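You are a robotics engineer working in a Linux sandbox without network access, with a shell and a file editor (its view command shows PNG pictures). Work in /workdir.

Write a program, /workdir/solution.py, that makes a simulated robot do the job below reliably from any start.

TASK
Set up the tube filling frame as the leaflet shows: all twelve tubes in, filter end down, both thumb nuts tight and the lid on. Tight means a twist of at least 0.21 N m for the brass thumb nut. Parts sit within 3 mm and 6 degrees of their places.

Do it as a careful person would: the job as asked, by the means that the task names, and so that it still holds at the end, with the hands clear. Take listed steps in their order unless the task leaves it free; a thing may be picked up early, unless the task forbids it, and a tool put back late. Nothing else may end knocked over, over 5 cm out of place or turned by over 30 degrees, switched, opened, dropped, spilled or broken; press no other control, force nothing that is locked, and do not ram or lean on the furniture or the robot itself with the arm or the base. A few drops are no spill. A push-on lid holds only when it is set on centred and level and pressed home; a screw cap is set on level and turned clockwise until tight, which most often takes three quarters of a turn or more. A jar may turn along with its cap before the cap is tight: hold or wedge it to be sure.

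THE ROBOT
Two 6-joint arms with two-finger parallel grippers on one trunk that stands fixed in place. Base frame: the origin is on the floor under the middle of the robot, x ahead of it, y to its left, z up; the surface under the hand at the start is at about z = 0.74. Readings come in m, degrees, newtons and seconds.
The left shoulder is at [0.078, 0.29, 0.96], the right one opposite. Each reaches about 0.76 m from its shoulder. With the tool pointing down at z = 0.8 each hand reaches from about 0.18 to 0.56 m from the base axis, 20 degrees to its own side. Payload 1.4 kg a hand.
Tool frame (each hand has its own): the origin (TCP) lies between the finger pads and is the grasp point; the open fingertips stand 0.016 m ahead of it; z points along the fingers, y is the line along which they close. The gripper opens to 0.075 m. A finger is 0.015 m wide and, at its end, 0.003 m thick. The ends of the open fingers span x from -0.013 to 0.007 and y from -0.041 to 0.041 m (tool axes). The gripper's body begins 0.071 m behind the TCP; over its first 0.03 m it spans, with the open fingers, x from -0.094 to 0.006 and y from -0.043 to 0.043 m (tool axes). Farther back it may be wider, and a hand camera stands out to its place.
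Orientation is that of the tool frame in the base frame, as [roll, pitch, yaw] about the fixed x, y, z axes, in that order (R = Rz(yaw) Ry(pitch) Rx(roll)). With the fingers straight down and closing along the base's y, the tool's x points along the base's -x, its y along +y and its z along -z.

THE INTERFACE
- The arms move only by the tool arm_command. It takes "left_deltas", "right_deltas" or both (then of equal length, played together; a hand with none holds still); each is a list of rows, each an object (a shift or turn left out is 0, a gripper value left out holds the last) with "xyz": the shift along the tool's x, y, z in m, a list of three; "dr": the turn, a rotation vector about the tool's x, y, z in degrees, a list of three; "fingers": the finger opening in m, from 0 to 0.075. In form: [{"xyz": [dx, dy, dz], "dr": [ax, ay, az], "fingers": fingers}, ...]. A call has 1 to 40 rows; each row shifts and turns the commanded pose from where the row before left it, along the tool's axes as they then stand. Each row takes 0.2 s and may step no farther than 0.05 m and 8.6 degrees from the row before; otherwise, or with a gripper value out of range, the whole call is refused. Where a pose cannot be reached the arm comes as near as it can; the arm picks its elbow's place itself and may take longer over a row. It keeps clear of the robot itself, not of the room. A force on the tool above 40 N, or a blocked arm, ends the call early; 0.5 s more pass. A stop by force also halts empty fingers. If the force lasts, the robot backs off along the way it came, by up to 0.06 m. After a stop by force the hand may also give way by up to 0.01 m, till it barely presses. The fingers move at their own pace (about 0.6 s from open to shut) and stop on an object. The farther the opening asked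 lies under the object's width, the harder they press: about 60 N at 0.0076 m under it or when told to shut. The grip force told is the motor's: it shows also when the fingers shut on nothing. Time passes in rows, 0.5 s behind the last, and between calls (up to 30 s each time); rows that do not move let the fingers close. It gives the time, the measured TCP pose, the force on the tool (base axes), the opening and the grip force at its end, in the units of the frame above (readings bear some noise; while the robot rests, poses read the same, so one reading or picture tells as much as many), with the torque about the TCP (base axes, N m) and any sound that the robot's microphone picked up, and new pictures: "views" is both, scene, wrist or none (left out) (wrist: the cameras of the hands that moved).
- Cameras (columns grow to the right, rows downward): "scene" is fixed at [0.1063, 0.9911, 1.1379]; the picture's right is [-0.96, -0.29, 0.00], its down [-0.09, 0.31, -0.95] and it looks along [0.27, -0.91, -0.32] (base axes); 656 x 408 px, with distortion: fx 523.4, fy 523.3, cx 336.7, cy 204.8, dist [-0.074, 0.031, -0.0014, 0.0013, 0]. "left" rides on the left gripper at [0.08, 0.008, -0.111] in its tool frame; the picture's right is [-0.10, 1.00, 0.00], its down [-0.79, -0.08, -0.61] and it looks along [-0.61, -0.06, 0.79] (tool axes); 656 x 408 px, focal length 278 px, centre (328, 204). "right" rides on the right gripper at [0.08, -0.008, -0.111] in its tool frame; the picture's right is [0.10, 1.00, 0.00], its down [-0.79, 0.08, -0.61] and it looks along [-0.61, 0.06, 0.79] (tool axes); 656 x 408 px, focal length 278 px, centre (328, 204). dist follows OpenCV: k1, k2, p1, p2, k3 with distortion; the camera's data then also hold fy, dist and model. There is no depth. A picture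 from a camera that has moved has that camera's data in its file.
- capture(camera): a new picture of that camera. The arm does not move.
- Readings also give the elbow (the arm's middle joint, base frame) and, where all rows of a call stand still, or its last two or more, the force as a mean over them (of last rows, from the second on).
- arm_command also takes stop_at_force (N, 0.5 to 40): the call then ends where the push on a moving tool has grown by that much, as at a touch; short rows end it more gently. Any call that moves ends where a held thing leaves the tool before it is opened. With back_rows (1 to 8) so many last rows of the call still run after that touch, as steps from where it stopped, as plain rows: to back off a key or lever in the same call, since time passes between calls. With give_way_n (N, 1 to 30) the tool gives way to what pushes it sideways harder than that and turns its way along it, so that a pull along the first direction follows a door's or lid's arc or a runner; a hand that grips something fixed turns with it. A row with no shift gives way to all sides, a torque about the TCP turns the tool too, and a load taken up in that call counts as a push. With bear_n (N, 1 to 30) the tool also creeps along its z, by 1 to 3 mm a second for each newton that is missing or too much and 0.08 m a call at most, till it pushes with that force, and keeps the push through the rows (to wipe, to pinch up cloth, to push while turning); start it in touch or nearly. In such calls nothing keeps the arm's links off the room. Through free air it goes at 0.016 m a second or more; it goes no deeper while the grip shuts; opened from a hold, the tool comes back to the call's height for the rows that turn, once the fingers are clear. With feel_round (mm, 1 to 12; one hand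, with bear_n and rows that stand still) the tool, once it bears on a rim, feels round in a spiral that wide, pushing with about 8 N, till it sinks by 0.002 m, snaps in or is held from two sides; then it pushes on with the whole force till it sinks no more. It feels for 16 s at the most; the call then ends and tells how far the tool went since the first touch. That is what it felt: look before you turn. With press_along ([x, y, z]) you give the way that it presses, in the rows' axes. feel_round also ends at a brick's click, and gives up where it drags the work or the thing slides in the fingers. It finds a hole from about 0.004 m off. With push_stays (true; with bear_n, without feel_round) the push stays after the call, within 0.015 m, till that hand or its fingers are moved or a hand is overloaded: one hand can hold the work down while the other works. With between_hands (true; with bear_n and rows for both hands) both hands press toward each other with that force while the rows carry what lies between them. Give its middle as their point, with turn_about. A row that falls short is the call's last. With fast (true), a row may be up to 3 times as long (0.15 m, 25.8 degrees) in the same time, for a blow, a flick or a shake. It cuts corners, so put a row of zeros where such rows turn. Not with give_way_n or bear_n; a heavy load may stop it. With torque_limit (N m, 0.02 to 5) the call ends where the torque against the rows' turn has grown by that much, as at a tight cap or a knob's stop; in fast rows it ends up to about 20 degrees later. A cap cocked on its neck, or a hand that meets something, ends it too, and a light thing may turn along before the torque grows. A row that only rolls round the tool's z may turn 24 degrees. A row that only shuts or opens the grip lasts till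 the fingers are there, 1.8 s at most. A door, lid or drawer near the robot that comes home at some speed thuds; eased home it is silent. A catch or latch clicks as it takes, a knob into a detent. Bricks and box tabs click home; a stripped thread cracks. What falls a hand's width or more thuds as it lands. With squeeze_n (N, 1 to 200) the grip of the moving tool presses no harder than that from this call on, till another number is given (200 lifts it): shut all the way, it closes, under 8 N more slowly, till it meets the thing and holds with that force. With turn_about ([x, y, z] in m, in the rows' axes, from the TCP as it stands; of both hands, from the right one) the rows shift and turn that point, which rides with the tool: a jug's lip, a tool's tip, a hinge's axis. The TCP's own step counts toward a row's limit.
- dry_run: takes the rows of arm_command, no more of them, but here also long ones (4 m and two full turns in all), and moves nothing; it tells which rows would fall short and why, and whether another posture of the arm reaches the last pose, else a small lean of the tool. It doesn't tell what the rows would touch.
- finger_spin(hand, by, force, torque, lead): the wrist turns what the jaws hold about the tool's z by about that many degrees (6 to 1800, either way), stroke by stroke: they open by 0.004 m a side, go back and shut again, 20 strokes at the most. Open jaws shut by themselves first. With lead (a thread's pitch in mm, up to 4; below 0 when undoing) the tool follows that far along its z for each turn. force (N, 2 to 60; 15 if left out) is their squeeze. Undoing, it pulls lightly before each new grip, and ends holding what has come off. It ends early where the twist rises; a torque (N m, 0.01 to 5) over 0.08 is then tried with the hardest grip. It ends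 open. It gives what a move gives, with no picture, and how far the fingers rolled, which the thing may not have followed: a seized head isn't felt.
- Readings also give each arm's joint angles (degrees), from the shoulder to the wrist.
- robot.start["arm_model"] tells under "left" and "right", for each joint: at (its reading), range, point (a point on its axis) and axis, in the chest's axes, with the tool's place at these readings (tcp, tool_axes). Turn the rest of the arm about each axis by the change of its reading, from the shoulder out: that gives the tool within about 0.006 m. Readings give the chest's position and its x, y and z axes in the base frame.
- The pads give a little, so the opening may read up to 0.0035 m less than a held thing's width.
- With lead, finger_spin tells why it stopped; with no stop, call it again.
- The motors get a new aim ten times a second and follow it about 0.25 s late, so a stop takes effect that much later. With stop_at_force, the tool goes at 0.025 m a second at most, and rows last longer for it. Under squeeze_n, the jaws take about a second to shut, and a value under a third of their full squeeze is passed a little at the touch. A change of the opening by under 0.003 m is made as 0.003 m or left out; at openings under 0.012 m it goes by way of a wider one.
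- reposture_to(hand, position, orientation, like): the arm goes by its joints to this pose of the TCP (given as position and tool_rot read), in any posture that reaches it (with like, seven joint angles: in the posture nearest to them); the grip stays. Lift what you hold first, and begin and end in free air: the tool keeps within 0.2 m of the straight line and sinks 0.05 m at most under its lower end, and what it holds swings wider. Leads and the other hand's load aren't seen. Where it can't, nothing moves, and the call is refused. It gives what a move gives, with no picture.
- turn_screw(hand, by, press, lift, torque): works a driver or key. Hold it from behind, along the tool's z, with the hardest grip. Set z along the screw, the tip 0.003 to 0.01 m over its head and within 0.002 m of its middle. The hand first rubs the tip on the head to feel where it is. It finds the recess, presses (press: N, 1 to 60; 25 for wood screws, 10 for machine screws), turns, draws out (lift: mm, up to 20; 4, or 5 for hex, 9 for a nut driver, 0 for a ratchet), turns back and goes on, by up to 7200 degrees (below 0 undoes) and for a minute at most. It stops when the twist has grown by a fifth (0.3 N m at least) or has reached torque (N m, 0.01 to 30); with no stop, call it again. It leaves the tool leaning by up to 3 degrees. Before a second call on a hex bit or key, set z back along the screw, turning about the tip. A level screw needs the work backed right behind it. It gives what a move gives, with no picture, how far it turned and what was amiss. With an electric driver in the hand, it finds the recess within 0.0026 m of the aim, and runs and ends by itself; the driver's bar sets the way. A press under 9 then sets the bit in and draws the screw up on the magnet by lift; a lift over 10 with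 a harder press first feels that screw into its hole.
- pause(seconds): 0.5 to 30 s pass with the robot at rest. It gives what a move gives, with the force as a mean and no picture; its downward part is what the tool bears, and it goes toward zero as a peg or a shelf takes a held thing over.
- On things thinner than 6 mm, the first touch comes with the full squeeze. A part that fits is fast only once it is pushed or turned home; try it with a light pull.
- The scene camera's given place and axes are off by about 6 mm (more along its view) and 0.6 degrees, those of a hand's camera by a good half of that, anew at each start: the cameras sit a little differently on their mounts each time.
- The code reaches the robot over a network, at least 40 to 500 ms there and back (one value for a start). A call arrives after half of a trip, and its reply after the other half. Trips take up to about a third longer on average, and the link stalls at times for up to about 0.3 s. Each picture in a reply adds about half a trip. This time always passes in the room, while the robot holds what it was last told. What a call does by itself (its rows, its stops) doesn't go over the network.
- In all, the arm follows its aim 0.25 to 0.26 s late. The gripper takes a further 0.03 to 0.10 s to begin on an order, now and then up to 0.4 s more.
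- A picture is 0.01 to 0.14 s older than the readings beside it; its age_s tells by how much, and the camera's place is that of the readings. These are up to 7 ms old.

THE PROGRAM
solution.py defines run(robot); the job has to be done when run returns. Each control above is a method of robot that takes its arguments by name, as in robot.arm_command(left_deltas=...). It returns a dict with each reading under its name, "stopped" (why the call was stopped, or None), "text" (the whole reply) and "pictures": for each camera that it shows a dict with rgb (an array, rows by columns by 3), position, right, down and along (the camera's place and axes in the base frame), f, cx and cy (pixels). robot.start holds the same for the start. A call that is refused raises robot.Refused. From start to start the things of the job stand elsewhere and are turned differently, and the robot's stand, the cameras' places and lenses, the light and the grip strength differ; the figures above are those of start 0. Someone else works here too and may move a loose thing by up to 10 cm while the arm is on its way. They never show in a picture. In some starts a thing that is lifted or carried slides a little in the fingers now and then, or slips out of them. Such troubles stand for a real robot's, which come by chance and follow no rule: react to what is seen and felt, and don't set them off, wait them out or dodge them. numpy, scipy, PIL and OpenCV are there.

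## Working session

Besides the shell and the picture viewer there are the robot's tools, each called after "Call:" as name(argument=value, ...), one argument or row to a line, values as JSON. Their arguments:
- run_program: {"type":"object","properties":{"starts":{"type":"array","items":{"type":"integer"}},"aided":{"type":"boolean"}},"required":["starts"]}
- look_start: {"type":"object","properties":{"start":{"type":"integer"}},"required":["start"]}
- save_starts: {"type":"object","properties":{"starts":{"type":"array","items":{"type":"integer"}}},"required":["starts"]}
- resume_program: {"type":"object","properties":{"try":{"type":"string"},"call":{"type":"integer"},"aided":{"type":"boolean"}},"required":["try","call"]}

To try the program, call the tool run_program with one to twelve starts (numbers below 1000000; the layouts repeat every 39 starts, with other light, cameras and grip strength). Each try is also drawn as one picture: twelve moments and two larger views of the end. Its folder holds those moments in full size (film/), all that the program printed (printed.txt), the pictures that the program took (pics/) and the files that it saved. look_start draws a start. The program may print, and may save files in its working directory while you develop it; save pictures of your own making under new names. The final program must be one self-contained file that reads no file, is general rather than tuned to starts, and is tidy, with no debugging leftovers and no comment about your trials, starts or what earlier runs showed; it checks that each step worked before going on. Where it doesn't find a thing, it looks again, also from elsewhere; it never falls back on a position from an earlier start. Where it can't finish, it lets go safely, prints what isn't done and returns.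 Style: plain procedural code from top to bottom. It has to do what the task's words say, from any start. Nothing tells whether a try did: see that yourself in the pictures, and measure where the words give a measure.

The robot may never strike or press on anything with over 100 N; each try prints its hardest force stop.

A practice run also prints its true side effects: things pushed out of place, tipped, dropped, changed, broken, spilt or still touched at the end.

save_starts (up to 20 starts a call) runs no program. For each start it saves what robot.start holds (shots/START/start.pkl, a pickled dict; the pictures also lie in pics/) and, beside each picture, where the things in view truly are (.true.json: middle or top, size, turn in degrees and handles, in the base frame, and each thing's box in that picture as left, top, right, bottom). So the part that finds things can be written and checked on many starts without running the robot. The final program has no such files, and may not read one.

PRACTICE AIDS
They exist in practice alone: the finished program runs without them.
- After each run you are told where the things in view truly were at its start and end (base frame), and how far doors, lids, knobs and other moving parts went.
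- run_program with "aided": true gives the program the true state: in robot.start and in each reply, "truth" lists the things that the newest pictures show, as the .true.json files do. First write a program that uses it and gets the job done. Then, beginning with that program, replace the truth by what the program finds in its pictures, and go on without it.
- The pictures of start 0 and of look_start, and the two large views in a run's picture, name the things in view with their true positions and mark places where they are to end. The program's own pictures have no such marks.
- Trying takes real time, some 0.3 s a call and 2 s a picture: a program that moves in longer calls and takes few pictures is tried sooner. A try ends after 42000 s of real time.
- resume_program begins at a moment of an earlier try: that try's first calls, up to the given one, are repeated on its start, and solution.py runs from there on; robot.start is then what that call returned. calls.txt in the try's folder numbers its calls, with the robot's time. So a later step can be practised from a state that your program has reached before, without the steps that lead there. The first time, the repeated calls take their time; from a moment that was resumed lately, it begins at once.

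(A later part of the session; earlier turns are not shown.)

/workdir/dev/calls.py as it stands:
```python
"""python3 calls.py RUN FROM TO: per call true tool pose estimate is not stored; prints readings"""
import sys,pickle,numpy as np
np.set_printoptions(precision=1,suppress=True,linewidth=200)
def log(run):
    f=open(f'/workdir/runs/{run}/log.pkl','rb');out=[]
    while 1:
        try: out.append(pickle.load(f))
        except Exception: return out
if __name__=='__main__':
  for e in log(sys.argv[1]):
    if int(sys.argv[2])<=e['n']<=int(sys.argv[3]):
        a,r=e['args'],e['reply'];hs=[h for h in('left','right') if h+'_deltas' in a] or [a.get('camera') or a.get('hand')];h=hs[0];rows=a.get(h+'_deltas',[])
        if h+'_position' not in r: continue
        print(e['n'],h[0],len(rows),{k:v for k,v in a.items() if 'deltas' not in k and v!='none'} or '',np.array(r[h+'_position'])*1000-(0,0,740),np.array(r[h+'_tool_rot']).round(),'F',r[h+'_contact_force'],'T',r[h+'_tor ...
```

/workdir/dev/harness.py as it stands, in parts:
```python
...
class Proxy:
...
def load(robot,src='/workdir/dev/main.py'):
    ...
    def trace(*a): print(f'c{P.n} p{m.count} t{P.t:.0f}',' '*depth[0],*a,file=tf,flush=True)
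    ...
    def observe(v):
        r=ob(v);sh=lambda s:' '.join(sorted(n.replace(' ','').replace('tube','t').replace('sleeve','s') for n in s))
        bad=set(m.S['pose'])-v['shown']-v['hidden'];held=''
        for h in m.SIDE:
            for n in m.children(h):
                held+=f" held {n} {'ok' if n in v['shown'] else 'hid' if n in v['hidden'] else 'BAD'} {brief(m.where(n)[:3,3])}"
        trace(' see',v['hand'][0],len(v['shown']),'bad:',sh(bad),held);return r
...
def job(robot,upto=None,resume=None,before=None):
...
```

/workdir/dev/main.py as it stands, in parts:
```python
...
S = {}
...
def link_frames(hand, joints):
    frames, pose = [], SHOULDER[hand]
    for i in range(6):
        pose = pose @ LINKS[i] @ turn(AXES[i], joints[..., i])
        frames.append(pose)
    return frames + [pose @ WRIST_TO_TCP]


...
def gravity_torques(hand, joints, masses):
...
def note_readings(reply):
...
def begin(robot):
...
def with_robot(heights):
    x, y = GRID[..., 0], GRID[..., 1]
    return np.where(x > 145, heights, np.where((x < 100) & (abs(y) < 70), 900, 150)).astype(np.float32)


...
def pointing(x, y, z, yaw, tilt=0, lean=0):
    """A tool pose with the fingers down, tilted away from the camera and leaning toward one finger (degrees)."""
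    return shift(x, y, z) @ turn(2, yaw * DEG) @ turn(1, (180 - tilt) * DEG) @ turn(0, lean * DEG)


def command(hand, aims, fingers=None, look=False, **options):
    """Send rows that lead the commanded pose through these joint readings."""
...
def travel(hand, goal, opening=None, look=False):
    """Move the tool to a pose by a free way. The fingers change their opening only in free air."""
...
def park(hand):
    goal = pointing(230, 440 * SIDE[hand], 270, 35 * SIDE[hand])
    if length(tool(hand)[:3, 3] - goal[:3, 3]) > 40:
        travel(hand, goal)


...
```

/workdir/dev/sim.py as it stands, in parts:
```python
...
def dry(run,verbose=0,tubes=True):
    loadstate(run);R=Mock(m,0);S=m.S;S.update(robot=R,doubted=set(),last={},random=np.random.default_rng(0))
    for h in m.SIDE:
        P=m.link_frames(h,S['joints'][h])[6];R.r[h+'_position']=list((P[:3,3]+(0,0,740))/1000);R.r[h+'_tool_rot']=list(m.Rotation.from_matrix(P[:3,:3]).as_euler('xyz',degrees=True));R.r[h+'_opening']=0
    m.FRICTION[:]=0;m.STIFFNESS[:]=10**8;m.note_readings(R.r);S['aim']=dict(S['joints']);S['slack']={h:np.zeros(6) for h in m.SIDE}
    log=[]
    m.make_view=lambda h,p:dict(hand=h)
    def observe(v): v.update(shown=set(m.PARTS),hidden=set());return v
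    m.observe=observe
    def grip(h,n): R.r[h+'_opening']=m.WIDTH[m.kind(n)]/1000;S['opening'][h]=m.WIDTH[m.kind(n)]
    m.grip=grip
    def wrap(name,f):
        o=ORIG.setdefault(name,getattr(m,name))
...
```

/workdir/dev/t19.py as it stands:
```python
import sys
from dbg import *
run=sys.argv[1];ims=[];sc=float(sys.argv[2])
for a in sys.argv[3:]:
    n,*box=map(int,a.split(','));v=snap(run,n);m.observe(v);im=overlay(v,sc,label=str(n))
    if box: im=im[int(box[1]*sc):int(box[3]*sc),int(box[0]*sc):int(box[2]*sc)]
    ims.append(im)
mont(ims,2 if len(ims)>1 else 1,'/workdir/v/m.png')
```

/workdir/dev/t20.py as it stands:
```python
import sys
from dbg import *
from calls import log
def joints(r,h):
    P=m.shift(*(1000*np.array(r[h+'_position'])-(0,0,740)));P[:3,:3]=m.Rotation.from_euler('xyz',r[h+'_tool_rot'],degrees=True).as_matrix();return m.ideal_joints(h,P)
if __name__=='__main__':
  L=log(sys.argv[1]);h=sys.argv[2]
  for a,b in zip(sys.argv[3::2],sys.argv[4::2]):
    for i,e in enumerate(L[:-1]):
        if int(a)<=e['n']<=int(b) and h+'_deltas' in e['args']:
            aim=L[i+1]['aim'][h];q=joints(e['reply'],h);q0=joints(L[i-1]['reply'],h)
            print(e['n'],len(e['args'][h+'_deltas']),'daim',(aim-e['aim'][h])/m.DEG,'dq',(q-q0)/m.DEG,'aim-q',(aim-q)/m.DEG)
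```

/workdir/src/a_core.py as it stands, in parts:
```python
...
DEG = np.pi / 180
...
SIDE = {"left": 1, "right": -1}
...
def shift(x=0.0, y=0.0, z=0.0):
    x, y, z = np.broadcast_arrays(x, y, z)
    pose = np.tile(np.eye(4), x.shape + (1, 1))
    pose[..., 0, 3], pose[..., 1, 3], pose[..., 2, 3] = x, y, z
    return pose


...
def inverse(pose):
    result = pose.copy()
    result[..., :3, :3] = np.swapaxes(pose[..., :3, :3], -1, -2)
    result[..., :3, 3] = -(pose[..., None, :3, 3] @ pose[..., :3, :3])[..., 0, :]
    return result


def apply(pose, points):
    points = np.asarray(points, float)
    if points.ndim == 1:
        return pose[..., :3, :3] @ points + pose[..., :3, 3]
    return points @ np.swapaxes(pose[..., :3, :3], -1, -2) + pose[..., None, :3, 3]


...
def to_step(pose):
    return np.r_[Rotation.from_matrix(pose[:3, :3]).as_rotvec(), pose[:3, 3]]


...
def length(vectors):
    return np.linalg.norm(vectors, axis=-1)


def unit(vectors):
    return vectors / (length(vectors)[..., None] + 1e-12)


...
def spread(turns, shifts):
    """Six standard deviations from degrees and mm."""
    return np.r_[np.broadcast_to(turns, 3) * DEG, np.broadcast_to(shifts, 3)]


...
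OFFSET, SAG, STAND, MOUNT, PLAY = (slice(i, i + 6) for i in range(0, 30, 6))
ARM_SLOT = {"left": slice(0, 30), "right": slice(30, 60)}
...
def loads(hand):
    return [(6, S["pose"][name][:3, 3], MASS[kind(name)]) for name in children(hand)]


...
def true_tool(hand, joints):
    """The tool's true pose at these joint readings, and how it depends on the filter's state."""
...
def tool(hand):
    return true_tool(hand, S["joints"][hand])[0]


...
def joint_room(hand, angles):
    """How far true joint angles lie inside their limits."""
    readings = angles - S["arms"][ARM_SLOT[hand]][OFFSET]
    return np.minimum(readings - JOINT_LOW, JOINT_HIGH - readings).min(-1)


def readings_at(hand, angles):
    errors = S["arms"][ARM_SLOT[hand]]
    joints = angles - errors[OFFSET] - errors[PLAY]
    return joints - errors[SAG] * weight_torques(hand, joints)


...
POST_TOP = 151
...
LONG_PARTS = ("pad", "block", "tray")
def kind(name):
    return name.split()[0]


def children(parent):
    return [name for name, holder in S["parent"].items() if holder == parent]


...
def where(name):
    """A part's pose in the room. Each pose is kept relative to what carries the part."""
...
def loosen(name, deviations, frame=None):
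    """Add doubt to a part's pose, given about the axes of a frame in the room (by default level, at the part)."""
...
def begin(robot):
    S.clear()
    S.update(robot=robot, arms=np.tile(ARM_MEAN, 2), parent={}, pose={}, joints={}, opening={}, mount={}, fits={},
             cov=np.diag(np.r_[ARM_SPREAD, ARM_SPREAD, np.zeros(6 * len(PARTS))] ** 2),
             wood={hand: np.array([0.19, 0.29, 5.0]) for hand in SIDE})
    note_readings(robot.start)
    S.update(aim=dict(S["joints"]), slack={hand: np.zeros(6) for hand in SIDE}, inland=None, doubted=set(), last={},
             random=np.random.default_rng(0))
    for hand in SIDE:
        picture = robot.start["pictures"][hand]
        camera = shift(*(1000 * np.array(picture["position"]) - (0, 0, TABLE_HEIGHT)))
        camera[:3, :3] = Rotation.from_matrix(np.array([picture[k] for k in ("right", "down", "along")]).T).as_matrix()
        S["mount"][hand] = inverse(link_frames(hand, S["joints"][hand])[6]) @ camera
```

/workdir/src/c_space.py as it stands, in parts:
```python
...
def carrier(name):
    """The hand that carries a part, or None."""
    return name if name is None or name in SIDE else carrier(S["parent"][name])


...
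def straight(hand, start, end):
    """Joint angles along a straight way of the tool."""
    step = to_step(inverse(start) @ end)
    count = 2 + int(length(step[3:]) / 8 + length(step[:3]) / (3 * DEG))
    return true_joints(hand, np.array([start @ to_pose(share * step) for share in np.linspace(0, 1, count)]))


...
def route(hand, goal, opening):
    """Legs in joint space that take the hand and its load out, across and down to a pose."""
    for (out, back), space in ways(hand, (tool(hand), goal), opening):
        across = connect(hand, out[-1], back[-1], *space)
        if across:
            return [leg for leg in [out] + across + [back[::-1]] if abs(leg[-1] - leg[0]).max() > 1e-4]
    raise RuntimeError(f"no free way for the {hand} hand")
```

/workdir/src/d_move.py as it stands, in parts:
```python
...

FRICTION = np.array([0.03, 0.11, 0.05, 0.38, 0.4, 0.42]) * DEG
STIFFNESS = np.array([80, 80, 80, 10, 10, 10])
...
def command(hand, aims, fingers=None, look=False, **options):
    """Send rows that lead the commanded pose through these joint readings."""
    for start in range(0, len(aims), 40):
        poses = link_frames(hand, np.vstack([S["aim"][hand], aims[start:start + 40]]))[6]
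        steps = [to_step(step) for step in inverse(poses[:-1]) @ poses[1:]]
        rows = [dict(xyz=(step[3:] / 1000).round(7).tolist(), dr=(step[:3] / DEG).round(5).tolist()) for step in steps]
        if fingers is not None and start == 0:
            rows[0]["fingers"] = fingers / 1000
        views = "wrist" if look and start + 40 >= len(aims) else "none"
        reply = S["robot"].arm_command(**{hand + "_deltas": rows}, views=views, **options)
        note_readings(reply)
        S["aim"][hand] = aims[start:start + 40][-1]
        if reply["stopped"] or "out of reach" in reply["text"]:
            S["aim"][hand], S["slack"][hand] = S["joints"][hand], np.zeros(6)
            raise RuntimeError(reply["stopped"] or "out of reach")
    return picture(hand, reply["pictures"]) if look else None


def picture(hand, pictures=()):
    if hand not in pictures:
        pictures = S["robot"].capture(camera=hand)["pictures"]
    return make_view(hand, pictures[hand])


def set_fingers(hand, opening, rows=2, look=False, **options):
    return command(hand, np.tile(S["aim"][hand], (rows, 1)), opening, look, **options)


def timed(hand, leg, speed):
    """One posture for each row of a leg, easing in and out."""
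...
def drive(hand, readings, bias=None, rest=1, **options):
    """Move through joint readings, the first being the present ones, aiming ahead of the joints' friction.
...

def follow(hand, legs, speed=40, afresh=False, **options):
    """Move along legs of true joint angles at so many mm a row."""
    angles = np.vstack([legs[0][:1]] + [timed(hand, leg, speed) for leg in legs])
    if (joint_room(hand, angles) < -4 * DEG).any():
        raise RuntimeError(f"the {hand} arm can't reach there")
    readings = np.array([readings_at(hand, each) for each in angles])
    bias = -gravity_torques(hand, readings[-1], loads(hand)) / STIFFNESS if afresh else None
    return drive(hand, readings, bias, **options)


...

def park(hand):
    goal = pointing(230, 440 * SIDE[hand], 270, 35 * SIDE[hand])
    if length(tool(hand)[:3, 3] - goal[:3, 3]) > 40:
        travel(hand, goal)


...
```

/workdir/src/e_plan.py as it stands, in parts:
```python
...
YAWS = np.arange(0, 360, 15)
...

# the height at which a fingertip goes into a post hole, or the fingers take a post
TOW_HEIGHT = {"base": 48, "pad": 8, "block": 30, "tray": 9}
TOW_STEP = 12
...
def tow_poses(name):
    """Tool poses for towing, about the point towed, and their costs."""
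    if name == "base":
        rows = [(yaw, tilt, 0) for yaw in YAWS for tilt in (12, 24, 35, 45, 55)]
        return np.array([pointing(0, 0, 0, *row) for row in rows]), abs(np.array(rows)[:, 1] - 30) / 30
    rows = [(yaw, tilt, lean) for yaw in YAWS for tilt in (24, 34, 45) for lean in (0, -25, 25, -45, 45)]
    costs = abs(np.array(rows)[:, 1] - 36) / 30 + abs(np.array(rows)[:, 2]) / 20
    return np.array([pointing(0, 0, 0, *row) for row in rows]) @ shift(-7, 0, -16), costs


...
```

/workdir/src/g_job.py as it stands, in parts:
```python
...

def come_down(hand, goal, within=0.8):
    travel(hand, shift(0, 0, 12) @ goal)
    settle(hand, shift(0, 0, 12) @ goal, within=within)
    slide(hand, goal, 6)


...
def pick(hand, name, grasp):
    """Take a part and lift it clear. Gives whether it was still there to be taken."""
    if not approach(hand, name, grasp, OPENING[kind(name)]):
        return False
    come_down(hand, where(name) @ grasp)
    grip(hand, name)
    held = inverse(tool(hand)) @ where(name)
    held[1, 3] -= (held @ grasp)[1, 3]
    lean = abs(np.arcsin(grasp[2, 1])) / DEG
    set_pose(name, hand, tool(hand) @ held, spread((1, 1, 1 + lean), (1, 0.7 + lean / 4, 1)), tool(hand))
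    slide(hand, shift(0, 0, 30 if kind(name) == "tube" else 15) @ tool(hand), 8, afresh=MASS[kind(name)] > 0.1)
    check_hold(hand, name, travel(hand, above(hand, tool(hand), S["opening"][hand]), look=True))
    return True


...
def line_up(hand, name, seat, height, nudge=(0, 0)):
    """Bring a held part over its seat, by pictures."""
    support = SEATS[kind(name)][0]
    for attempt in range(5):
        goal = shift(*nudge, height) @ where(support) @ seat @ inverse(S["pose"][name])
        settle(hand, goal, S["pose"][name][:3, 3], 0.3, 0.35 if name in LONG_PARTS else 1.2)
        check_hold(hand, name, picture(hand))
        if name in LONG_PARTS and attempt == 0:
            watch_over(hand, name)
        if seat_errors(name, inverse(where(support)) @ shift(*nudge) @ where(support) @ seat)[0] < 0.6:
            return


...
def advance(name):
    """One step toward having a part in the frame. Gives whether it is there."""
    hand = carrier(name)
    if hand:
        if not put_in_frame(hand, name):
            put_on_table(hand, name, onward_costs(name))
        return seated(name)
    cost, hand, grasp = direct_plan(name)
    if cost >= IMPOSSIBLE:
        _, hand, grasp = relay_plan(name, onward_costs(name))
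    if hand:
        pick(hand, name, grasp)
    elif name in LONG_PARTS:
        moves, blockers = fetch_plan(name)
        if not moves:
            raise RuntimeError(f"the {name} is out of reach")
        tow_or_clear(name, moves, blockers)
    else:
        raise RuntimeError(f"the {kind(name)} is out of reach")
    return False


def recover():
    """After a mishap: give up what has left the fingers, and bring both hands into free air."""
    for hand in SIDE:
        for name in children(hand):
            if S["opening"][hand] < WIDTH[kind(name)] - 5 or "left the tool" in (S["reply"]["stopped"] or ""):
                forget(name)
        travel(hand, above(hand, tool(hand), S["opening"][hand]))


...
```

```bash
cd /workdir/dev; cat > t21.py <<'EOF'
from t20 import *
L=log('025_start23');h='left'
JR=lambda e:np.delete(np.array(e['reply'][h+'_joint angles']),2)
J=lambda e:joints(e['reply'],h)/m.DEG
X=np.array([JR(e) for e in L[2:]]);Y=np.array([J(e) for e in L[2:]])
sg=np.array([np.sign(np.corrcoef(X[:,k],Y[:,k])[0,1]) for k in range(6)]);print(sg,(X*sg-Y).mean(0),(X*sg-Y).std(0))
off=(X*sg-Y).mean(0);J2=lambda e:JR(e)*sg-off
i=3;a0=L[3]['aim'][h]/m.DEG
for j in (1,2):
    for k in range(16):
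        a=L[i+1]['aim'][h];p=m.link_frames(h,a)[6][:3,3]
        print(j,'%.1f'%(a[j]/m.DEG-a0[j]),(J2(L[i])-a0)[1:4].round(1),(J2(L[i+1])-a0)[1:4].round(1),*[np.array(L[i+k]['reply'][h+'_position'])*1000-(0,0,740)-p for k in(0,1)],L[i+1]['reply'][h+'_contact_force']);i+=2
EOF
python3 t21.py
```

```text
[-1.  1.  1.  1. -1. -1.] [ -0.  -0.  -0.   0. -90.  -0.] [0.  0.  0.1 0.1 0.  0. ]
1 0.1 [-0.  -0.1  0.6] [-0.  -0.1  0.6] [-2.5  0.4  1.1] [-2.5  0.4  1. ] [-1.7, 0.8, 0.4]
1 0.2 [-0.   0.1  0.4] [-0.   0.1  0.4] [-2.4 -0.1  0.9] [-2.4 -0.1  0.8] [0.4, -0.3, 1.1]
1 0.3 [-0.   0.3  0.2] [-0.   0.3  0.2] [-2.4  0.2  0.6] [-2.3  0.1  0.6] [0.8, -1.0, 2.3]
1 0.4 [-0.   0.3  0.2] [-0.   0.3  0.2] [-2.4  0.1  1.2] [-2.4  0.2  1.1] [0.5, -0.1, 1.9]
1 0.6 [0.3 0.3 0.2] [0.3 0.3 0.2] [-2.3  0.8  0.4] [-2.3  0.7  0.4] [-3.0, 1.5, -0.8]
1 0.8 [0.4 0.3 0.2] [0.4 0.3 0.2] [-2.5  0.4  1.4] [-2.2  0.4  1.4] [-1.8, 1.0, 0.5]
1 1.2 [0.7 0.5 0. ] [ 0.7  0.5 -0.1] [-2.3  0.7  0.9] [-2.   0.6  0.8] [-1.3, -0.2, 1.3]
1 2.0 [ 1.8  0.2 -0.1] [ 1.9  0.  -0.1] [-1.   0.   0.7] [-0.1 -0.7  0.8] [-5.6, 3.0, -1.6]
1 1.9 [ 1.9  0.  -0.1] [ 1.9  0.  -0.1] [-0.  -0.7  0. ] [-0.  -0.8  0.1] [-4.1, 2.6, -0.9]
1 1.8 [ 1.9 -0.1 -0.1] [ 1.9 -0.1 -0.1] [ 0.2 -1.   0.2] [ 0.2 -0.9  0.2] [-1.7, 1.2, -0.8]
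1 1.7 [ 1.9 -0.2 -0.1] [ 1.9 -0.3 -0.1] [ 0.5 -1.2 -0.1] [ 0.5 -1.3 -0. ] [-4.2, 3.0, -2.3]
1 1.6 [ 1.9 -0.3 -0.1] [ 1.9 -0.3  0. ] [ 0.6 -1.2 -0.6] [ 0.6 -1.3 -0.5] [-2.4, 1.9, -2.2]
1 1.4 [ 1.8 -0.2 -0.1] [ 1.8 -0.2 -0.1] [ 0.8 -0.7 -1.8] [ 0.7 -0.7 -1.8] [3.5, -2.2, 1.6]
1 1.2 [ 1.8 -0.3  0. ] [ 1.8 -0.4  0.1] [ 0.7 -0.8 -2.6] [ 0.7 -0.7 -2.3] [0.5, 0.4, -3.3]
1 0.8 [ 1.4 -0.3  0.1] [ 1.4 -0.3  0.1] [ 0.8  0.  -2.5] [ 0.7 -0.2 -2.3] [0.8, -0.8, -0.8]
1 0.0 [ 0.6 -0.2  0.1] [ 0.5 -0.2  0.1] [ 0.6  0.2 -3.1] [ 0.5 -0.1 -2.9] [1.9, -2.6, -0.1]
2 0.1 [0.3 0.  0.1] [0.3 0.1 0.1] [-0.   0.8 -2. ] [-0.1  0.9 -2.1] [4.9, -3.3, 1.8]
2 0.2 [0.3 0.3 0.1] [0.3 0.3 0.1] [-0.3  0.5 -2.2] [-0.3  0.6 -2.2] [4.8, -2.9, 0.9]
2 0.3 [0.1 0.5 0.1] [0.1 0.5 0.1] [-1.   0.7 -1.8] [-1.1  0.7 -1.8] [6.3, -3.3, 0.5]
2 0.4 [0.1 0.7 0.1] [0.1 0.6 0.1] [-1.4  0.8 -2.2] [-1.   0.6 -1.7] [-0.9, 1.2, -1.3]
2 0.6 [0.1 0.7 0.1] [-0.   0.9  0. ] [-0.6  0.4 -0.9] [-1.1  0.8 -1.6] [4.4, -3.1, 1.7]
2 0.8 [0.1 0.6 0. ] [0.1 0.6 0. ] [ 0.6 -0.   0.5] [ 0.7 -0.1  0.5] [-3.6, 3.0, -2.0]
2 1.2 [0.1 0.9 0. ] [0.1 0.9 0. ] [ 1.  -0.6  0.8] [ 0.9 -0.6  0.8] [1.7, -1.5, 1.4]
2 2.0 [0.1 1.5 0. ] [0.1 1.7 0. ] [ 1.6 -0.8  1.9] [ 1.1 -0.6  1.1] [1.8, -0.2, 1.3]
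2 1.9 [0.1 1.7 0. ] [0.1 1.7 0. ] [ 0.7 -0.4  0.4] [ 0.6 -0.3  0.3] [0.8, -1.3, 1.4]
2 1.8 [0.2 1.5 0. ] [0.2 1.4 0.1] [ 1.1 -0.5  0.7] [ 0.8 -1.   0.7] [-4.2, 3.0, -1.8]
2 1.7 [0.1 1.7 0. ] [0.1 1.7 0. ] [-0.1  0.7 -0.5] [-0.1  0.6 -0.7] [1.1, -0.9, 0.1]
2 1.6 [0.1 1.7 0. ] [0.1 1.7 0. ] [-0.5  0.8 -1.3] [-0.5  0.8 -1.3] [0.6, -1.5, -0.1]
2 1.4 [0.2 1.  0. ] [0.2 1.  0.1] [ 0.9 -0.8  0.9] [ 1.  -0.8  1. ] [-4.4, 3.7, -1.4]
2 1.2 [0.1 1.  0. ] [0.1 1.  0. ] [-0.  -0.8  0.1] [ 0.1 -0.7  0.2] [-2.5, 1.6, -2.3]
2 0.8 [0.1 1.  0. ] [0.1 1.  0. ] [-1.   0.2 -1.3] [-1.   0.3 -1.4] [3.2, -1.4, 1.3]
2 0.0 [0.1 0.1 0. ] [0.1 0.  0. ] [-1.2  0.1 -1.5] [-0.4 -0.1 -0.9] [-2.6, 2.0, -2.3]
```

```bash
cd /workdir/dev; cat >> t21.py <<'EOF'
def tau(e):
    q=J(e)*m.DEG;F=m.link_frames(h,q);f=np.array(e['reply'][h+'_contact_force']);t=np.array(e['reply'][h+'_torque']);p=F[6][:3,3]
    return np.array([-F[i][:3,m.AXES[i]]@(t+np.cross((p-F[i][:3,3])/1000,f)) for i in range(6)])
print()
i=3
for j in (1,2,3):
    for k in range(16):
        a=L[i+1]['aim'][h]/m.DEG
        print(j,'%.1f'%(a[j]-a0[j]),'err',(a-J2(L[i]))[1:4].round(1),'tau',tau(L[i])[1:4],'| err',(a-J2(L[i+1]))[1:4].round(1),'tau',tau(L[i+1])[1:4]);i+=2
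EOF
python3 t21.py | tail -48
```

```text
1 0.1 err [ 0.1  0.1 -0.6] tau [ 0.1 -0.3 -0.4] | err [ 0.1  0.1 -0.6] tau [ 0.1 -0.4 -0.5]
1 0.2 err [ 0.2 -0.1 -0.4] tau [ 0.5  0.3 -0. ] | err [ 0.2 -0.1 -0.4] tau [0.4 0.4 0.1]
1 0.3 err [ 0.3 -0.3 -0.2] tau [0.9 1.  0.5] | err [ 0.3 -0.3 -0.2] tau [0.9 1.  0.4]
1 0.4 err [ 0.4 -0.3 -0.2] tau [0.5 0.4 0. ] | err [ 0.4 -0.3 -0.2] tau [0.8 0.7 0.2]
1 0.6 err [ 0.3 -0.3 -0.2] tau [ 0.1 -0.7 -0.8] | err [ 0.3 -0.3 -0.2] tau [-0.4 -1.1 -0.9]
1 0.8 err [ 0.4 -0.3 -0.2] tau [ 0.6 -0.1 -0.4] | err [ 0.4 -0.3 -0.2] tau [ 0.2 -0.4 -0.5]
1 1.2 err [ 0.5 -0.5 -0. ] tau [0.9 0.6 0.1] | err [ 0.5 -0.5  0.1] tau [ 0.5  0.1 -0.2]
1 2.0 err [ 0.2 -0.2  0.1] tau [-0.6 -1.8 -1.4] | err [ 0.1 -0.   0.1] tau [-0.7 -2.1 -1.6]
1 1.9 err [ 0.  -0.   0.1] tau [-0.8 -2.  -1.5] | err [ 0.  -0.   0.1] tau [-0.4 -1.5 -1.2]
1 1.8 err [-0.1  0.1  0.1] tau [-0.1 -0.4 -0.3] | err [-0.1  0.1  0.1] tau [-0.3 -0.7 -0.5]
1 1.7 err [-0.2  0.2  0.1] tau [-1.2 -2.1 -1.4] | err [-0.2  0.3  0.1] tau [-1.  -2.  -1.3]
1 1.6 err [-0.3  0.3  0.1] tau [-0.6 -1.1 -0.7] | err [-0.3  0.3 -0. ] tau [-0.9 -1.4 -0.8]
1 1.4 err [-0.4  0.2  0.1] tau [0.6 1.8 1.4] | err [-0.4  0.2  0.1] tau [0.7 1.5 1.1]
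1 1.2 err [-0.6  0.3 -0. ] tau [-1.3 -0.9 -0.1] | err [-0.6  0.4 -0.1] tau [-1.3 -0.9 -0.1]
1 0.8 err [-0.6  0.3 -0.1] tau [-1.4 -1.3 -0.4] | err [-0.6  0.3 -0.1] tau [-0.3  0.1  0.3]
1 0.0 err [-0.6  0.2 -0.1] tau [-0.7  0.1  0.5] | err [-0.5  0.2 -0.1] tau [-0.   0.7  0.7]
2 0.1 err [-0.3  0.1 -0.1] tau [0.3 1.8 1.6] | err [-0.3 -0.  -0.1] tau [0.7 2.  1.5]
2 0.2 err [-0.3 -0.1 -0.1] tau [0.7 1.8 1.4] | err [-0.3 -0.1 -0.1] tau [0.4 1.6 1.4]
2 0.3 err [-0.1 -0.2 -0.1] tau [0.6 2.2 1.7] | err [-0.1 -0.2 -0.1] tau [0.2 1.8 1.7]
2 0.4 err [-0.1 -0.3 -0.1] tau [-0.3  0.1  0.2] | err [-0.1 -0.2 -0.1] tau [-0.6 -0.8 -0.4]
2 0.6 err [-0.1 -0.1 -0.1] tau [0.6 1.7 1.3] | err [ 0.  -0.3 -0. ] tau [0.7 1.8 1.3]
2 0.8 err [-0.1  0.2 -0. ] tau [-0.6 -1.6 -1.2] | err [-0.1  0.2 -0. ] tau [-0.8 -1.7 -1.2]
2 1.2 err [-0.1  0.3 -0. ] tau [ 0.2 -0.2 -0.3] | err [-0.1  0.3 -0. ] tau [0.6 1.  0.6]
2 2.0 err [-0.1  0.5 -0. ] tau [0.8 0.6 0.2] | err [-0.1  0.3 -0. ] tau [0.6 0.8 0.5]
2 1.9 err [-0.1  0.2 -0. ] tau [0.7 0.9 0.5] | err [-0.1  0.2 -0. ] tau [0.6 0.8 0.4]
2 1.8 err [-0.2  0.3 -0. ] tau [-0.8 -1.7 -1.2] | err [-0.2  0.4 -0.1] tau [-0.7 -1.8 -1.3]
2 1.7 err [-0.1 -0.  -0. ] tau [0.8 1.7 1.1] | err [-0.1 -0.  -0. ] tau [0.1 0.4 0.3]
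2 1.6 err [-0.1 -0.1 -0. ] tau [0.3 0.7 0.5] | err [-0.1 -0.1 -0. ] tau [-0.   0.3  0.3]
2 1.4 err [-0.2  0.4 -0. ] tau [-0.  -1.3 -1.2] | err [-0.2  0.4 -0.1] tau [-0.6 -1.8 -1.4]
2 1.2 err [-0.1  0.2 -0. ] tau [-0.7 -1.4 -1. ] | err [-0.1  0.2 -0. ] tau [-1.  -1.4 -0.8]
2 0.8 err [-0.1 -0.2 -0. ] tau [0.3 1.3 1.1] | err [-0.1 -0.2 -0. ] tau [0.5 1.2 0.9]
2 0.0 err [-0.1 -0.1 -0. ] tau [-0.9 -1.1 -0.5] | err [-0.1 -0.  -0. ] tau [-0.9 -1.5 -0.9]
3 0.2 err [-0.1 -0.   0.2] tau [0.5 0.4 0.2] | err [-0.1 -0.   0.2] tau [-0.1  0.5  0.5]
3 0.4 err [ 0.  -0.4  0.4] tau [-0.   0.7  0.7] | err [-0.1 -0.2  0.4] tau [-0.8 -1.4 -0.9]
3 0.6 err [ 0.  -0.3  0.6] tau [0.8 1.4 0.9] | err [ 0.  -0.3  0.6] tau [0.4 1.2 1. ]
3 0.8 err [-0.1  0.4  0.3] tau [-0.6 -1.7 -1.3] | err [-0.1  0.3  0.2] tau [0.3 0.3 0.1]
3 1.2 err [ 0.  -0.4  0.6] tau [0.2 1.6 1.5] | err [ 0.  -0.4  0.6] tau [-0.4  0.1  0.3]
3 1.6 err [-0.1 -0.2  0.7] tau [-0.3 -0.4 -0.2] | err [-0.1 -0.2  0.7] tau [-0.3 -0.1  0.1]
3 2.4 err [ 0.  -0.1  0.7] tau [-0.2  0.4  0.5] | err [ 0.  -0.1  0.5] tau [-0.2  0.1  0.2]
3 4.0 err [-0.1  0.2  0.5] tau [-0.8 -1.6 -1. ] | err [-0.1  0.2  0.1] tau [-0.7 -1.3 -0.9]
3 3.8 err [-0.2  0.4 -0.1] tau [-0.9 -2.2 -1.6] | err [-0.2  0.4 -0.1] tau [-0.5 -1.2 -0.8]
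3 3.6 err [-0.2  0.3 -0.2] tau [1.2 1.5 0.8] | err [-0.2  0.3 -0.2] tau [0.8 1.  0.5]
3 3.4 err [-0.2  0.4 -0.4] tau [-0.7 -1.7 -1.2] | err [-0.2  0.4 -0.4] tau [-0.5 -1.6 -1.3]
3 3.2 err [-0.1 -0.2 -0.3] tau [-0.1  0.8  0.8] | err [-0.1 -0.2 -0.3] tau [0.1 0.7 0.6]
3 2.8 err [-0.1 -0.1 -0.6] tau [-0.4 -0.4 -0.2] | err [-0.1 -0.1 -0.5] tau [-0.2 -0.2 -0.1]
3 2.4 err [-0.1 -0.1 -0.7] tau [-0.2 -0.5 -0.4] | err [-0.1 -0.1 -0.6] tau [-0.4 -0.4 -0.2]
3 1.6 err [-0.1 -0.  -0.7] tau [-0.4 -0.9 -0.7] | err [-0.1 -0.  -0.6] tau [-0.1 -0.3 -0.3]
3 0.0 err [-0.1 -0.  -0.9] tau [-0.2 -0.4 -0.3] | err [-0.1 -0.  -0.7] tau [-0.1 -0.1 -0.1]
```

```bash
cd /workdir; cat > solution.py <<'EOF'
import sys;sys.path.insert(0,'/workdir/dev')
import harness,numpy as np
def run(robot):
    m,P=harness.load(robot);m.begin(P);S=m.S;S['ground']=m.with_robot(100);h='left';D=m.DEG
    m.park('right')
    for pose in (m.pointing(430,60,220,-30,25),m.pointing(330,250,200,-10,5),m.pointing(600,150,200,-10,35)):
        m.travel(h,pose)
        for k in range(10): m.note_readings(P.pause(seconds=0.5+.04*k))
        for k in range(10): m.command(h,S['aim'][h][None])
        for k in range(8): m.command(h,np.tile(S['aim'][h],(k+1,1)))
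        for k in range(10): m.command(h,(S['aim'][h]+np.eye(6)[0]*.1*D)[None])
EOF
```

```text
(no output)
```

Call:
run_program(
  starts=[23],
)

```text
start 23: the program ran to its end; ended at 143 s after 118 calls; force stops 0; side effects: none; picture: runs/026_start23/film.png
truly, at the start (base frame, m): filling frame base middle [0.364, -0.036, 0.816], turned 172.0 degrees; red rubber pad middle [0.584, 0.262, 0.744], turned 90.0 degrees; white tube block middle [0.456, 0.254, 0.755], turned -96.0 degrees; cork-tipped tube middle [0.325, 0.27, 0.796], turned -89.0 degrees; cork-tipped tube middle [0.326, 0.238, 0.796], turned -89.0 degrees; cork-tipped tube middle [0.327, 0.206, 0.796], turned -89.0 degrees; cork-tipped tube middle [0.327, 0.174, 0.796], turned -89.0 degrees; cork-tipped tube middle [0.328, 0.142, 0.796], turned -89.0 degrees; cork-tipped tube middle [0.328, 0.11, 0.796], turned -89.0 degrees; cork-tipped tube middle [0.289, 0.27, 0.796], turned -89.0 degrees; cork-tipped tube middle [0.29, 0.238, 0.796], turned -89.0 degrees; cork-tipped tube middle [0.291, 0.206, 0.796], turned -89.0 degrees; cork-tipped tube middle [0.291, 0.174, 0.796], turned -89.0 degrees; cork-tipped tube middle [0.292, 0.142, 0.796], turned -89.0 degrees; cork-tipped tube middle [0.292, 0.11, 0.796], turned -89.0 degrees; black sleeve middle [0.365, -0.305, 0.775], turned 100.0 degrees
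truly, at the end (base frame, m): filling frame base middle [0.364, -0.036, 0.816], turned 172.0 degrees; red rubber pad middle [0.584, 0.262, 0.744], turned 90.0 degrees; white tube block middle [0.456, 0.254, 0.755], turned -96.0 degrees; cork-tipped tube middle [0.325, 0.27, 0.796], turned -89.0 degrees; cork-tipped tube middle [0.326, 0.238, 0.796], turned -89.0 degrees; cork-tipped tube middle [0.327, 0.206, 0.796], turned -89.0 degrees; cork-tipped tube middle [0.327, 0.174, 0.796], turned -89.0 degrees; cork-tipped tube middle [0.328, 0.142, 0.796], turned -89.0 degrees; cork-tipped tube middle [0.328, 0.11, 0.796], turned -89.0 degrees; cork-tipped tube middle [0.289, 0.27, 0.796], turned -89.0 degrees; cork-tipped tube middle [0.29, 0.238, 0.796], turned -89.0 degrees; cork-tipped tube middle [0.291, 0.206, 0.796], turned -89.0 degrees; cork-tipped tube middle [0.291, 0.174, 0.796], turned -89.0 degrees; cork-tipped tube middle [0.292, 0.142, 0.796], turned -89.0 degrees; cork-tipped tube middle [0.292, 0.11, 0.796], turned -89.0 degrees; black sleeve middle [0.365, -0.305, 0.775], turned 100.0 degrees
```

```bash
cd /workdir/dev; cat > t22.py <<'EOF'
from t20 import *
L=log(sys.argv[1]);h='left'
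JR=lambda e:np.delete(np.array(e['reply'][h+'_joint angles']),2)
i=1
for p in range(3):
    i+=1
    for n,lab in((10,'pause'),(10,'zero'),(8,'zeros'),(10,'j0')):
        E=L[i:i+n];i+=n
        print(lab,'elbow',np.array([JR(e)[2] for e in E]),'x',np.array([e['reply'][h+'_position'][0]*1000%10 for e in E]),'Fx',np.array([e['reply'][h+'_contact_force'][0] for e in E]).round())
    print(np.diff([e['reply']['time_s'] for e in L[i-38:i]]))
EOF
python3 t22.py 026_start23
```

```text
pause elbow [80.9 80.8 80.8 80.8 80.8 80.8 80.8 80.8 80.7 80.7] x [1.2 1.3 1.3 1.4 1.4 1.5 1.6 1.6 1.6 1.7] Fx [-4. -5. -4. -3. -4. -3. -3. -2. -2. -2.]
zero elbow [80.7 80.7 80.7 80.7 80.7 80.7 80.7 80.7 80.7 80.7] x [1.7 1.7 1.7 1.7 1.7 1.7 1.7 1.7 1.8 1.8] Fx [-3. -2. -2. -2. -1. -0. -2. -2. -2. -1.]
zeros elbow [80.7 80.7 80.7 80.7 80.7 80.7 80.7 80.7] x [1.8 1.8 1.8 1.8 1.9 1.9 1.9 1.9] Fx [-1. -2. -1. -1. -1. -1. -1. -0.]
j0 elbow [80.7 80.8 80.9 80.8 80.8 80.8 80.8 80.8 80.8 81. ] x [2.2 2.7 3.  3.4 4.7 4.8 5.1 5.6 6.  6.3] Fx [ 2.  3.  2. -4. -3. -2.  1.  0.  2.  3.]
[1.2 1.2 1.3 1.4 1.4 1.4 1.4 1.5 1.6 0.9 0.9 0.9 0.9 0.9 0.9 0.9 0.9 0.9 0.8 0.9 1.1 1.3 1.5 1.7 1.9 2.1 2.3 0.9 0.8 1.  0.8 0.9 0.9 0.9 0.9 0.9 0.8]
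pause elbow [106.7 106.7 106.7 106.7 106.7 106.7 106.7 106.7 106.7 106.7] x [9.8 9.8 9.8 9.8 9.8 9.8 9.8 9.8 9.8 9.8] Fx [2. 2. 2. 2. 2. 1. 1. 1. 1. 2.]
zero elbow [106.7 106.7 106.7 106.7 106.7 106.7 106.7 106.7 106.7 106.7] x [9.7 9.7 9.7 9.7 9.7 9.7 9.7 9.7 9.7 9.7] Fx [1. 1. 1. 1. 1. 1. 1. 1. 1. 1.]
zeros elbow [106.7 106.7 106.7 106.7 106.7 106.7 106.7 106.7] x [9.7 9.7 9.7 9.7 9.7 9.6 9.6 9.5] Fx [ 0.  0.  2.  1. -0.  1.  2.  0.]
j0 elbow [106.7 106.7 106.5 106.5 106.5 106.5 106.5 106.5 106.5 106.5] x [9.6 9.9 9.8 9.9 0.2 0.2 0.2 0.5 0.4 0.1] Fx [-1. -4. -4. -2. -3. -2. -3.  1.  2.  2.]
[1.2 1.3 1.3 1.3 1.4 1.4 1.5 1.4 1.6 0.9 0.9 0.8 0.9 0.9 0.9 0.9 0.8 0.9 0.9 0.9 1.1 1.3 1.5 1.7 1.8 2.1 2.3 0.9 0.9 0.9 0.9 0.9 0.8 0.9 0.9 0.9 0.9]
pause elbow [54.2 54.5 54.5 54.5 54.5 54.5 54.5 54.5 54.5 54.5] x [2.  2.4 2.4 2.4 2.4 2.4 2.4 2.4 2.4 2.4] Fx [-8. -1. -2. -0. -1.  0. -1. -2. -1. -0.]
zero elbow [54.5 54.5 54.5 54.5 54.5 54.5 54.5 54.5 54.5 54.5] x [2.4 2.4 2.4 2.4 2.4 2.5 2.5 2.5 2.5 2.5] Fx [-1. -1. -0. -1. -0. -0. -0. -1. -1.  0.]
zeros elbow [54.5 54.5 54.5 54.5 54.5 54.5 54.5 54.5] x [2.5 2.5 2.5 2.5 2.5 2.5 2.6 2.6] Fx [-1. -0. -0.  0. -1. -0. -1. -2.]
j0 elbow [54.3 54.4 54.4 55.  55.5 54.8 54.8 54.8 54.8 54.8] x [3.5 3.7 4.  3.4 3.1 5.3 5.4 5.8 6.1 6.6] Fx [-5. -1.  0.  6.  5. -5. -5.  2. -3. -4.]
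[1.2 1.2 1.3 1.4 1.3 1.4 1.5 1.5 1.6 0.8 0.9 0.9 0.9 0.9 0.8 0.9 0.9 0.9 0.9 0.9 1.1 1.2 1.5 1.7 1.9 2.1 2.3 0.9 0.9 0.8 1.  0.9 0.9 0.9 0.9 0.9 1. ]
```

```bash
cd /workdir/dev; cat > t23.py <<'EOF'
from t20 import *
import glob
for run in sys.argv[1:]:
  L=log(run)
  for h in m.SIDE:
    E,T,SL=[],[],[]
    for i,e in enumerate(L[:-1]):
        rows=e['args'].get(h+'_deltas')
        if not rows or e['reply']['stopped'] or len(rows)<5 or np.abs(rows[-1]['xyz']).max()>0 or abs(e['reply'][h+'_contact_force'][2])>10 or 52<e['reply'][h+'_opening']*1000<58: continue
        q=joints(e['reply'],h);E.append((L[i+1]['aim'][h]-q)/m.DEG);SL.append(np.sign(e['slack'][h]));T.append(m.gravity_torques(h,q,m.LINK_MASSES))
    E,T,SL=map(np.array,(E,T,SL))
    if len(E)<9: continue
    print(run,h,len(E))
    for j in range(6):
        A=np.c_[SL[:,j],T[:,j],np.ones(len(E))];x=np.linalg.lstsq(A,E[:,j],rcond=None)[0];print('  ',j,'fric,grav,const',x,'T range',T[:,j].min().round(1),T[:,j].max().round(1),'res %.2f raw %.2f'%((E[:,j]-A@x).std(),np.sqrt(((E[:,j]-SL[:,j]*m.FRICTION[j]/m.DEG)**2).mean())))
EOF
python3 t23.py 024_start23 024_start9 024_start80 023_start109
```

```text
024_start23 left 51
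   0 fric,grav,const [0.  0.  0.2] T range 0.0 0.0 res 0.18 raw 0.26
   1 fric,grav,const [0.3 0.  0.1] T range 2.6 12.8 res 0.28 raw 0.38
   2 fric,grav,const [ 0.1 -0.4  1.6] T range 4.1 5.7 res 0.42 raw 0.49
   3 fric,grav,const [ 0.3 -0.6 -0.1] T range -0.5 0.7 res 0.52 raw 0.62
   4 fric,grav,const [ 0.3 -1.1 -0. ] T range -0.3 0.1 res 0.17 raw 0.24
   5 fric,grav,const [  0.5 -14.   -0. ] T range -0.0 0.0 res 0.24 raw 0.28
024_start23 right 9
   0 fric,grav,const [-0.  0. -0.] T range 0.0 0.0 res 0.20 raw 0.21
   1 fric,grav,const [ 0.2 -0.   0.1] T range 0.6 10.0 res 0.11 raw 0.13
   2 fric,grav,const [ 0.   0.  -0.1] T range 4.7 5.7 res 0.13 raw 0.14
   3 fric,grav,const [ 0.4 -0.4  0.1] T range -0.3 0.8 res 0.29 raw 0.31
   4 fric,grav,const [ 0.3 -2.6 -0.1] T range -0.1 0.2 res 0.38 raw 0.44
   5 fric,grav,const [  0.3 -25.3  -0.1] T range -0.0 0.0 res 0.10 raw 0.17
024_start9 right 18
   0 fric,grav,const [ 0.   0.  -0.1] T range 0.0 0.0 res 0.10 raw 0.13
   1 fric,grav,const [ 0.3 -0.1  0.4] T range 5.1 11.4 res 0.24 raw 0.38
   2 fric,grav,const [ 0.3 -0.3  1.4] T range 4.3 5.6 res 0.35 raw 0.47
   3 fric,grav,const [0.6 0.3 0. ] T range -0.3 0.6 res 0.37 raw 0.43
   4 fric,grav,const [ 0.4 -0.3  0. ] T range -0.1 0.2 res 0.11 raw 0.11
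   5 fric,grav,const [  0.5 -28.1  -0. ] T range -0.0 0.0 res 0.15 raw 0.18
024_start80 left 15
   0 fric,grav,const [ 0.1  0.  -0.2] T range 0.0 0.0 res 0.11 raw 0.17
   1 fric,grav,const [ 0.2 -0.   0.3] T range 4.8 12.7 res 0.18 raw 0.20
   2 fric,grav,const [ 0.1  0.2 -0.7] T range 4.7 5.5 res 0.39 raw 0.40
   3 fric,grav,const [ 0.4  0.5 -0.1] T range -0.3 0.5 res 0.34 raw 0.35
   4 fric,grav,const [ 0.3 -1.9 -0. ] T range -0.1 0.1 res 0.18 raw 0.20
   5 fric,grav,const [  0.6 -14.5  -0.2] T range -0.0 0.0 res 0.12 raw 0.20
```

```bash
cd /workdir
python3 - <<'EOF'
import re
def sub(f,a,b,n=1):
    s=open(f).read();assert s.count(a)>=1,(f,a);open(f,'w').write(s.replace(a,b) if n==0 else s.replace(a,b,n))
f='src/d_move.py'
sub(f,'[0.03, 0.11, 0.05, 0.38, 0.4, 0.42]','[0.03, 0.22, 0.1, 0.4, 0.36, 0.45]')
sub(f,'''            S["aim"][hand], S["slack"][hand] = S["joints"][hand], np.zeros(6)
''','''            S["aim"][hand], S["slack"][hand], S["bias"][hand] = S["joints"][hand], np.zeros(6), np.zeros(6)
''')
s=open(f).read()
a=s.index('def follow(');b=s.index('def park(')
s=s[:a]+'''def droop(hand, joints):
    """How far the aim has to lie beyond these readings to bear the hand's load."""
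    return -gravity_torques(hand, joints, loads(hand)) / STIFFNESS


def learn_bias(hand):
    """At rest in free air, note how far the readings stay behind the aim."""
    lag = S["aim"][hand] - S["slack"][hand] - S["joints"][hand] - droop(hand, S["joints"][hand])
    S["bias"][hand] = (S["bias"][hand] + lag.clip(-3 * DEG, 3 * DEG)) / 2


def follow(hand, legs, speeds=40, afresh=False, **options):
    """Move along legs of true joint angles at so many mm a row. Afresh, the aim sheds what a touch has added."""
    angles = np.vstack([legs[0][:1]] + [timed(hand, *each) for each in zip(legs, np.broadcast_to(speeds, len(legs)))])
    if (joint_room(hand, angles) < -4 * DEG).any():
        raise RuntimeError(f"the {hand} arm can't reach there")
    readings = np.array([readings_at(hand, each) for each in angles])
    return drive(hand, readings, S["bias"][hand] + droop(hand, readings[-1]) if afresh else None, **options)


def slide(hand, goal, speed=12, **options):
    """Move the tool straight to a pose."""
    return follow(hand, [straight(hand, tool(hand), goal)], speed, **options)


def travel(hand, goal, opening=None, look=False):
    """Move the tool to a pose by a free way, slowly near things. The fingers change their opening only in free air."""
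    legs = route(hand, goal, S["opening"][hand] if opening is None else max(opening, S["opening"][hand]))
    legs = [(leg, speed) for leg, speed in zip(legs, [24] + [30 if children(hand) else 42] * (len(legs) - 2) + [16])
            if abs(leg[-1] - leg[0]).max() > 0.02 * DEG]
    if opening is not None and abs(opening - S["opening"][hand]) > 2 and len(legs) > 1:
        follow(hand, *zip(legs.pop(0)), rest=0)
    if not legs:
        return set_fingers(hand, opening, look=look)
    view = follow(hand, *zip(*legs), True, rest=2, fingers=opening, look=look)
    learn_bias(hand)
    return view


def creep(hand, point, shifts, **options):
    """Lead a point of the tool through small shifts from where it is, sparing the sticky wrist joints."""
    joints = S["joints"][hand]
    pose, jacobian = true_tool(hand, joints)
    twists = jacobian[:, ARM_SLOT[hand]][:, OFFSET][:, :3]
    changes = np.linalg.solve(np.cross(twists[:3].T, apply(pose, point)).T + twists[3:], np.transpose(shifts)).T
    if not abs(changes).max() < 15 * DEG:
        raise RuntimeError(f"the {hand} hand is far from its aim")
    return drive(hand, joints + np.pad(changes, ((1, 0), (0, 3))), **options)


def settle(hand, goal, point=(0, 0, 0), within=1.0, turned=1.5):
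    """Correct the tool till a point of it is where the goal has it."""
    for attempt in range(6):
        miss = apply(goal, point) - apply(tool(hand), point)
        if length(to_step(inverse(tool(hand)) @ goal)[:3]) > turned * DEG and attempt < 3:
            slide(hand, goal, 4, rest=2)
        elif length(miss * (1, 1, 0.4)) > within:
            creep(hand, point, np.linspace(0, 0.8 * miss, 2 + int(length(miss) / 4))[1:], rest=0)
        else:
            return


'''+s[b:]
open(f,'w').write(s)
sub('src/c_space.py','return [leg for leg in [out] + across + [back[::-1]] if abs(leg[-1] - leg[0]).max() > 1e-4]','return [out] + across + [back[::-1]]')
sub('src/a_core.py','''    S.update(aim=dict(S["joints"]), slack={hand: np.zeros(6) for hand in SIDE}, inland=None, doubted=set(), last={},
             random=np.random.default_rng(0))''','''    S.update(aim=dict(S["joints"]), slack={hand: np.zeros(6) for hand in SIDE}, inland=None, doubted=set(), last={},
             bias={hand: np.zeros(6) for hand in SIDE}, random=np.random.default_rng(0))''')
f='src/e_plan.py'
sub(f,'''# the height at which a fingertip goes into a post hole, or the fingers take a post
TOW_HEIGHT = {"base": 48, "pad": 8, "block": 30, "tray": 9}''','''# the height of a post's top, or of the mouth of a post hole
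TOW_HEIGHT = {"base": POST_TOP, "pad": 8, "block": 30, "tray": 9}''')
sub(f,'''        rows = [(yaw, tilt, 0) for yaw in YAWS for tilt in (12, 24, 35, 45, 55)]
        return np.array([pointing(0, 0, 0, *row) for row in rows]), abs(np.array(rows)[:, 1] - 30) / 30''','''        rows = [(-54 / np.cos(tilt * DEG), yaw, tilt) for yaw in YAWS for tilt in (12, 24, 35, 45, 55)]
        return np.array([pointing(0, 0, *row) for row in rows]), abs(np.array(rows)[:, 2] - 30) / 30''')
f='src/g_job.py'
sub(f,'''def come_down(hand, goal, within=0.8):
    travel(hand, shift(0, 0, 12) @ goal)
    settle(hand, shift(0, 0, 12) @ goal, within=within)
    slide(hand, goal, 6)
''','''def come_down(hand, goal, within=1.2, heights=(12,)):
    travel(hand, shift(0, 0, heights[0]) @ goal)
    for height, lower in zip(heights, heights[1:] + (0,)):
        settle(hand, shift(0, 0, height) @ goal, within=within)
        slide(hand, shift(0, 0, lower) @ goal, 6, rest=2)
''')
sub(f,'    come_down(hand, where(name) @ grasp)\n','    come_down(hand, where(name) @ grasp, heights=(30, 8) if kind(name) in ("tube", "sleeve") else (14,))\n')
sub(f,'0.3, 0.35 if name in LONG_PARTS else 1.2)','0.6, 0.5 if name in LONG_PARTS else 1.5)')
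sub(f,'seat)[0] < 0.6:','seat)[0] < 0.9:')
sub(f,'''def recover():''','''def recover():''')
sub(f,'''    hand = carrier(name)
    if hand:''','''    hand = carrier(name)
    if hand:''')
sub('dev/sim.py',"S['aim']=dict(S['joints']);","S['aim']=dict(S['joints']);S['bias']={h:np.zeros(6) for h in m.SIDE};")
EOF
cat > solution.py <<'EOF'
import sys;sys.path.insert(0,'/workdir/dev')
import harness,os,numpy as np
def before(m,P):
    th=m.thread;S=m.S
    def thread(hand,name,seat):
        if m.kind(name)!='tube': return th(hand,name,seat)
        def err():
            return m.where(name)[:3,3]-(m.where('block')@seat)[:3,3]-(0,0,30)
        for k in range(32):
            v=k%4
            m.line_up(hand,name,seat,33.5);e0=err();p=S['pose'][name][:3,3];cam=(m.tool(hand)@S['mount'][hand])[:3,3]
            ray=m.where(name)[:3,3]-cam;ray/=-ray[2];rad=m.unit(ray*(1,1,0));tan=np.cross((0,0,1),rad);B=np.array([rad,tan,(0,0,1)])
            if v: 
                m.creep(hand,p,[-e0-ray*e0[2]]);e0=err()
                rows=[ray*(e0[2]+3)*x for x in(.33,.66,1)]
            else: rows=[np.array([0,0,-1])*(e0[2]+3)*x for x in(.33,.66,1)]
            m.creep(hand,p,rows);e1=err()
            if v>1:
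                R=6*(v-1);a=np.arange(1,17)*np.pi/4;r=R*np.minimum(1,np.minimum(np.arange(1,17),15-np.arange(16))/3)
                m.creep(hand,p,np.c_[r*np.cos(a),r*np.sin(a),0*a])
            e2=err();m.creep(hand,p,[(0,0,-2.5),(0,0,-5)]);e3=err();F=S['reply'][hand+'_contact_force']
            m.loosen(name,m.spread(1,1));m.observe(m.picture(hand));e4=err()
            m.trace('EXP',v,B@e0,B@e1,B@e2,B@e3,B@e4,F,'IN' if e4[2]<-5.5 else '--')
            m.slide(hand,m.shift(0,0,8-e4[2])@m.tool(hand),4,afresh=True);m.loosen(name,m.spread(1,1));m.observe(m.picture(hand))
        raise ValueError
    m.thread=thread
def run(robot):
    if int(os.getcwd().split('start')[1]) in (23,62,0): harness.job(robot,'tube 2',before=before)
    else: harness.job(robot,'block')
EOF
cd dev; python3 sim.py 023_start80 023_start82 023_start92 023_start109 2>&1 | tail -5
```

```text
023_start80 17s 312c stage:lnut 1 tow:base48 st1.6 tow:pad24 l:pad(drop29) l:block r:sleeve 1 l:sleeve 2 r:tray l:nut 1 l40 r:nut 2 l40 r:lid
023_start82 22s 352c tow:base168 tow:base120 tow:base96 st3.8 stage:lblock tow:pad240 l:pad(drop17) l:block r:sleeve 1 l:sleeve 2 tow:tray192 r:tray r:nut 1 r40 l:nut 2 l40 r:lid
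023_start92 26s 343c stage:rnut 1 tow:base144 tow:base96 st2.1 stage:lblock tow:pad240 l:pad(drop17) l:block r:sleeve 1 l:sleeve 2 tow:tray96 r:tray r:nut 1 r40 r:nut 2 l40 r:lid
023_start109 23s 337c stage:rlid tow:base48 tow:base96 tow:base168 st6.8 stage:lblock tow:pad216 l:pad(drop23) r:block(drop41) r:sleeve 1 r:sleeve 2 r:tray r:nut 1 r40 r:nut 2 l40 r:lid
```

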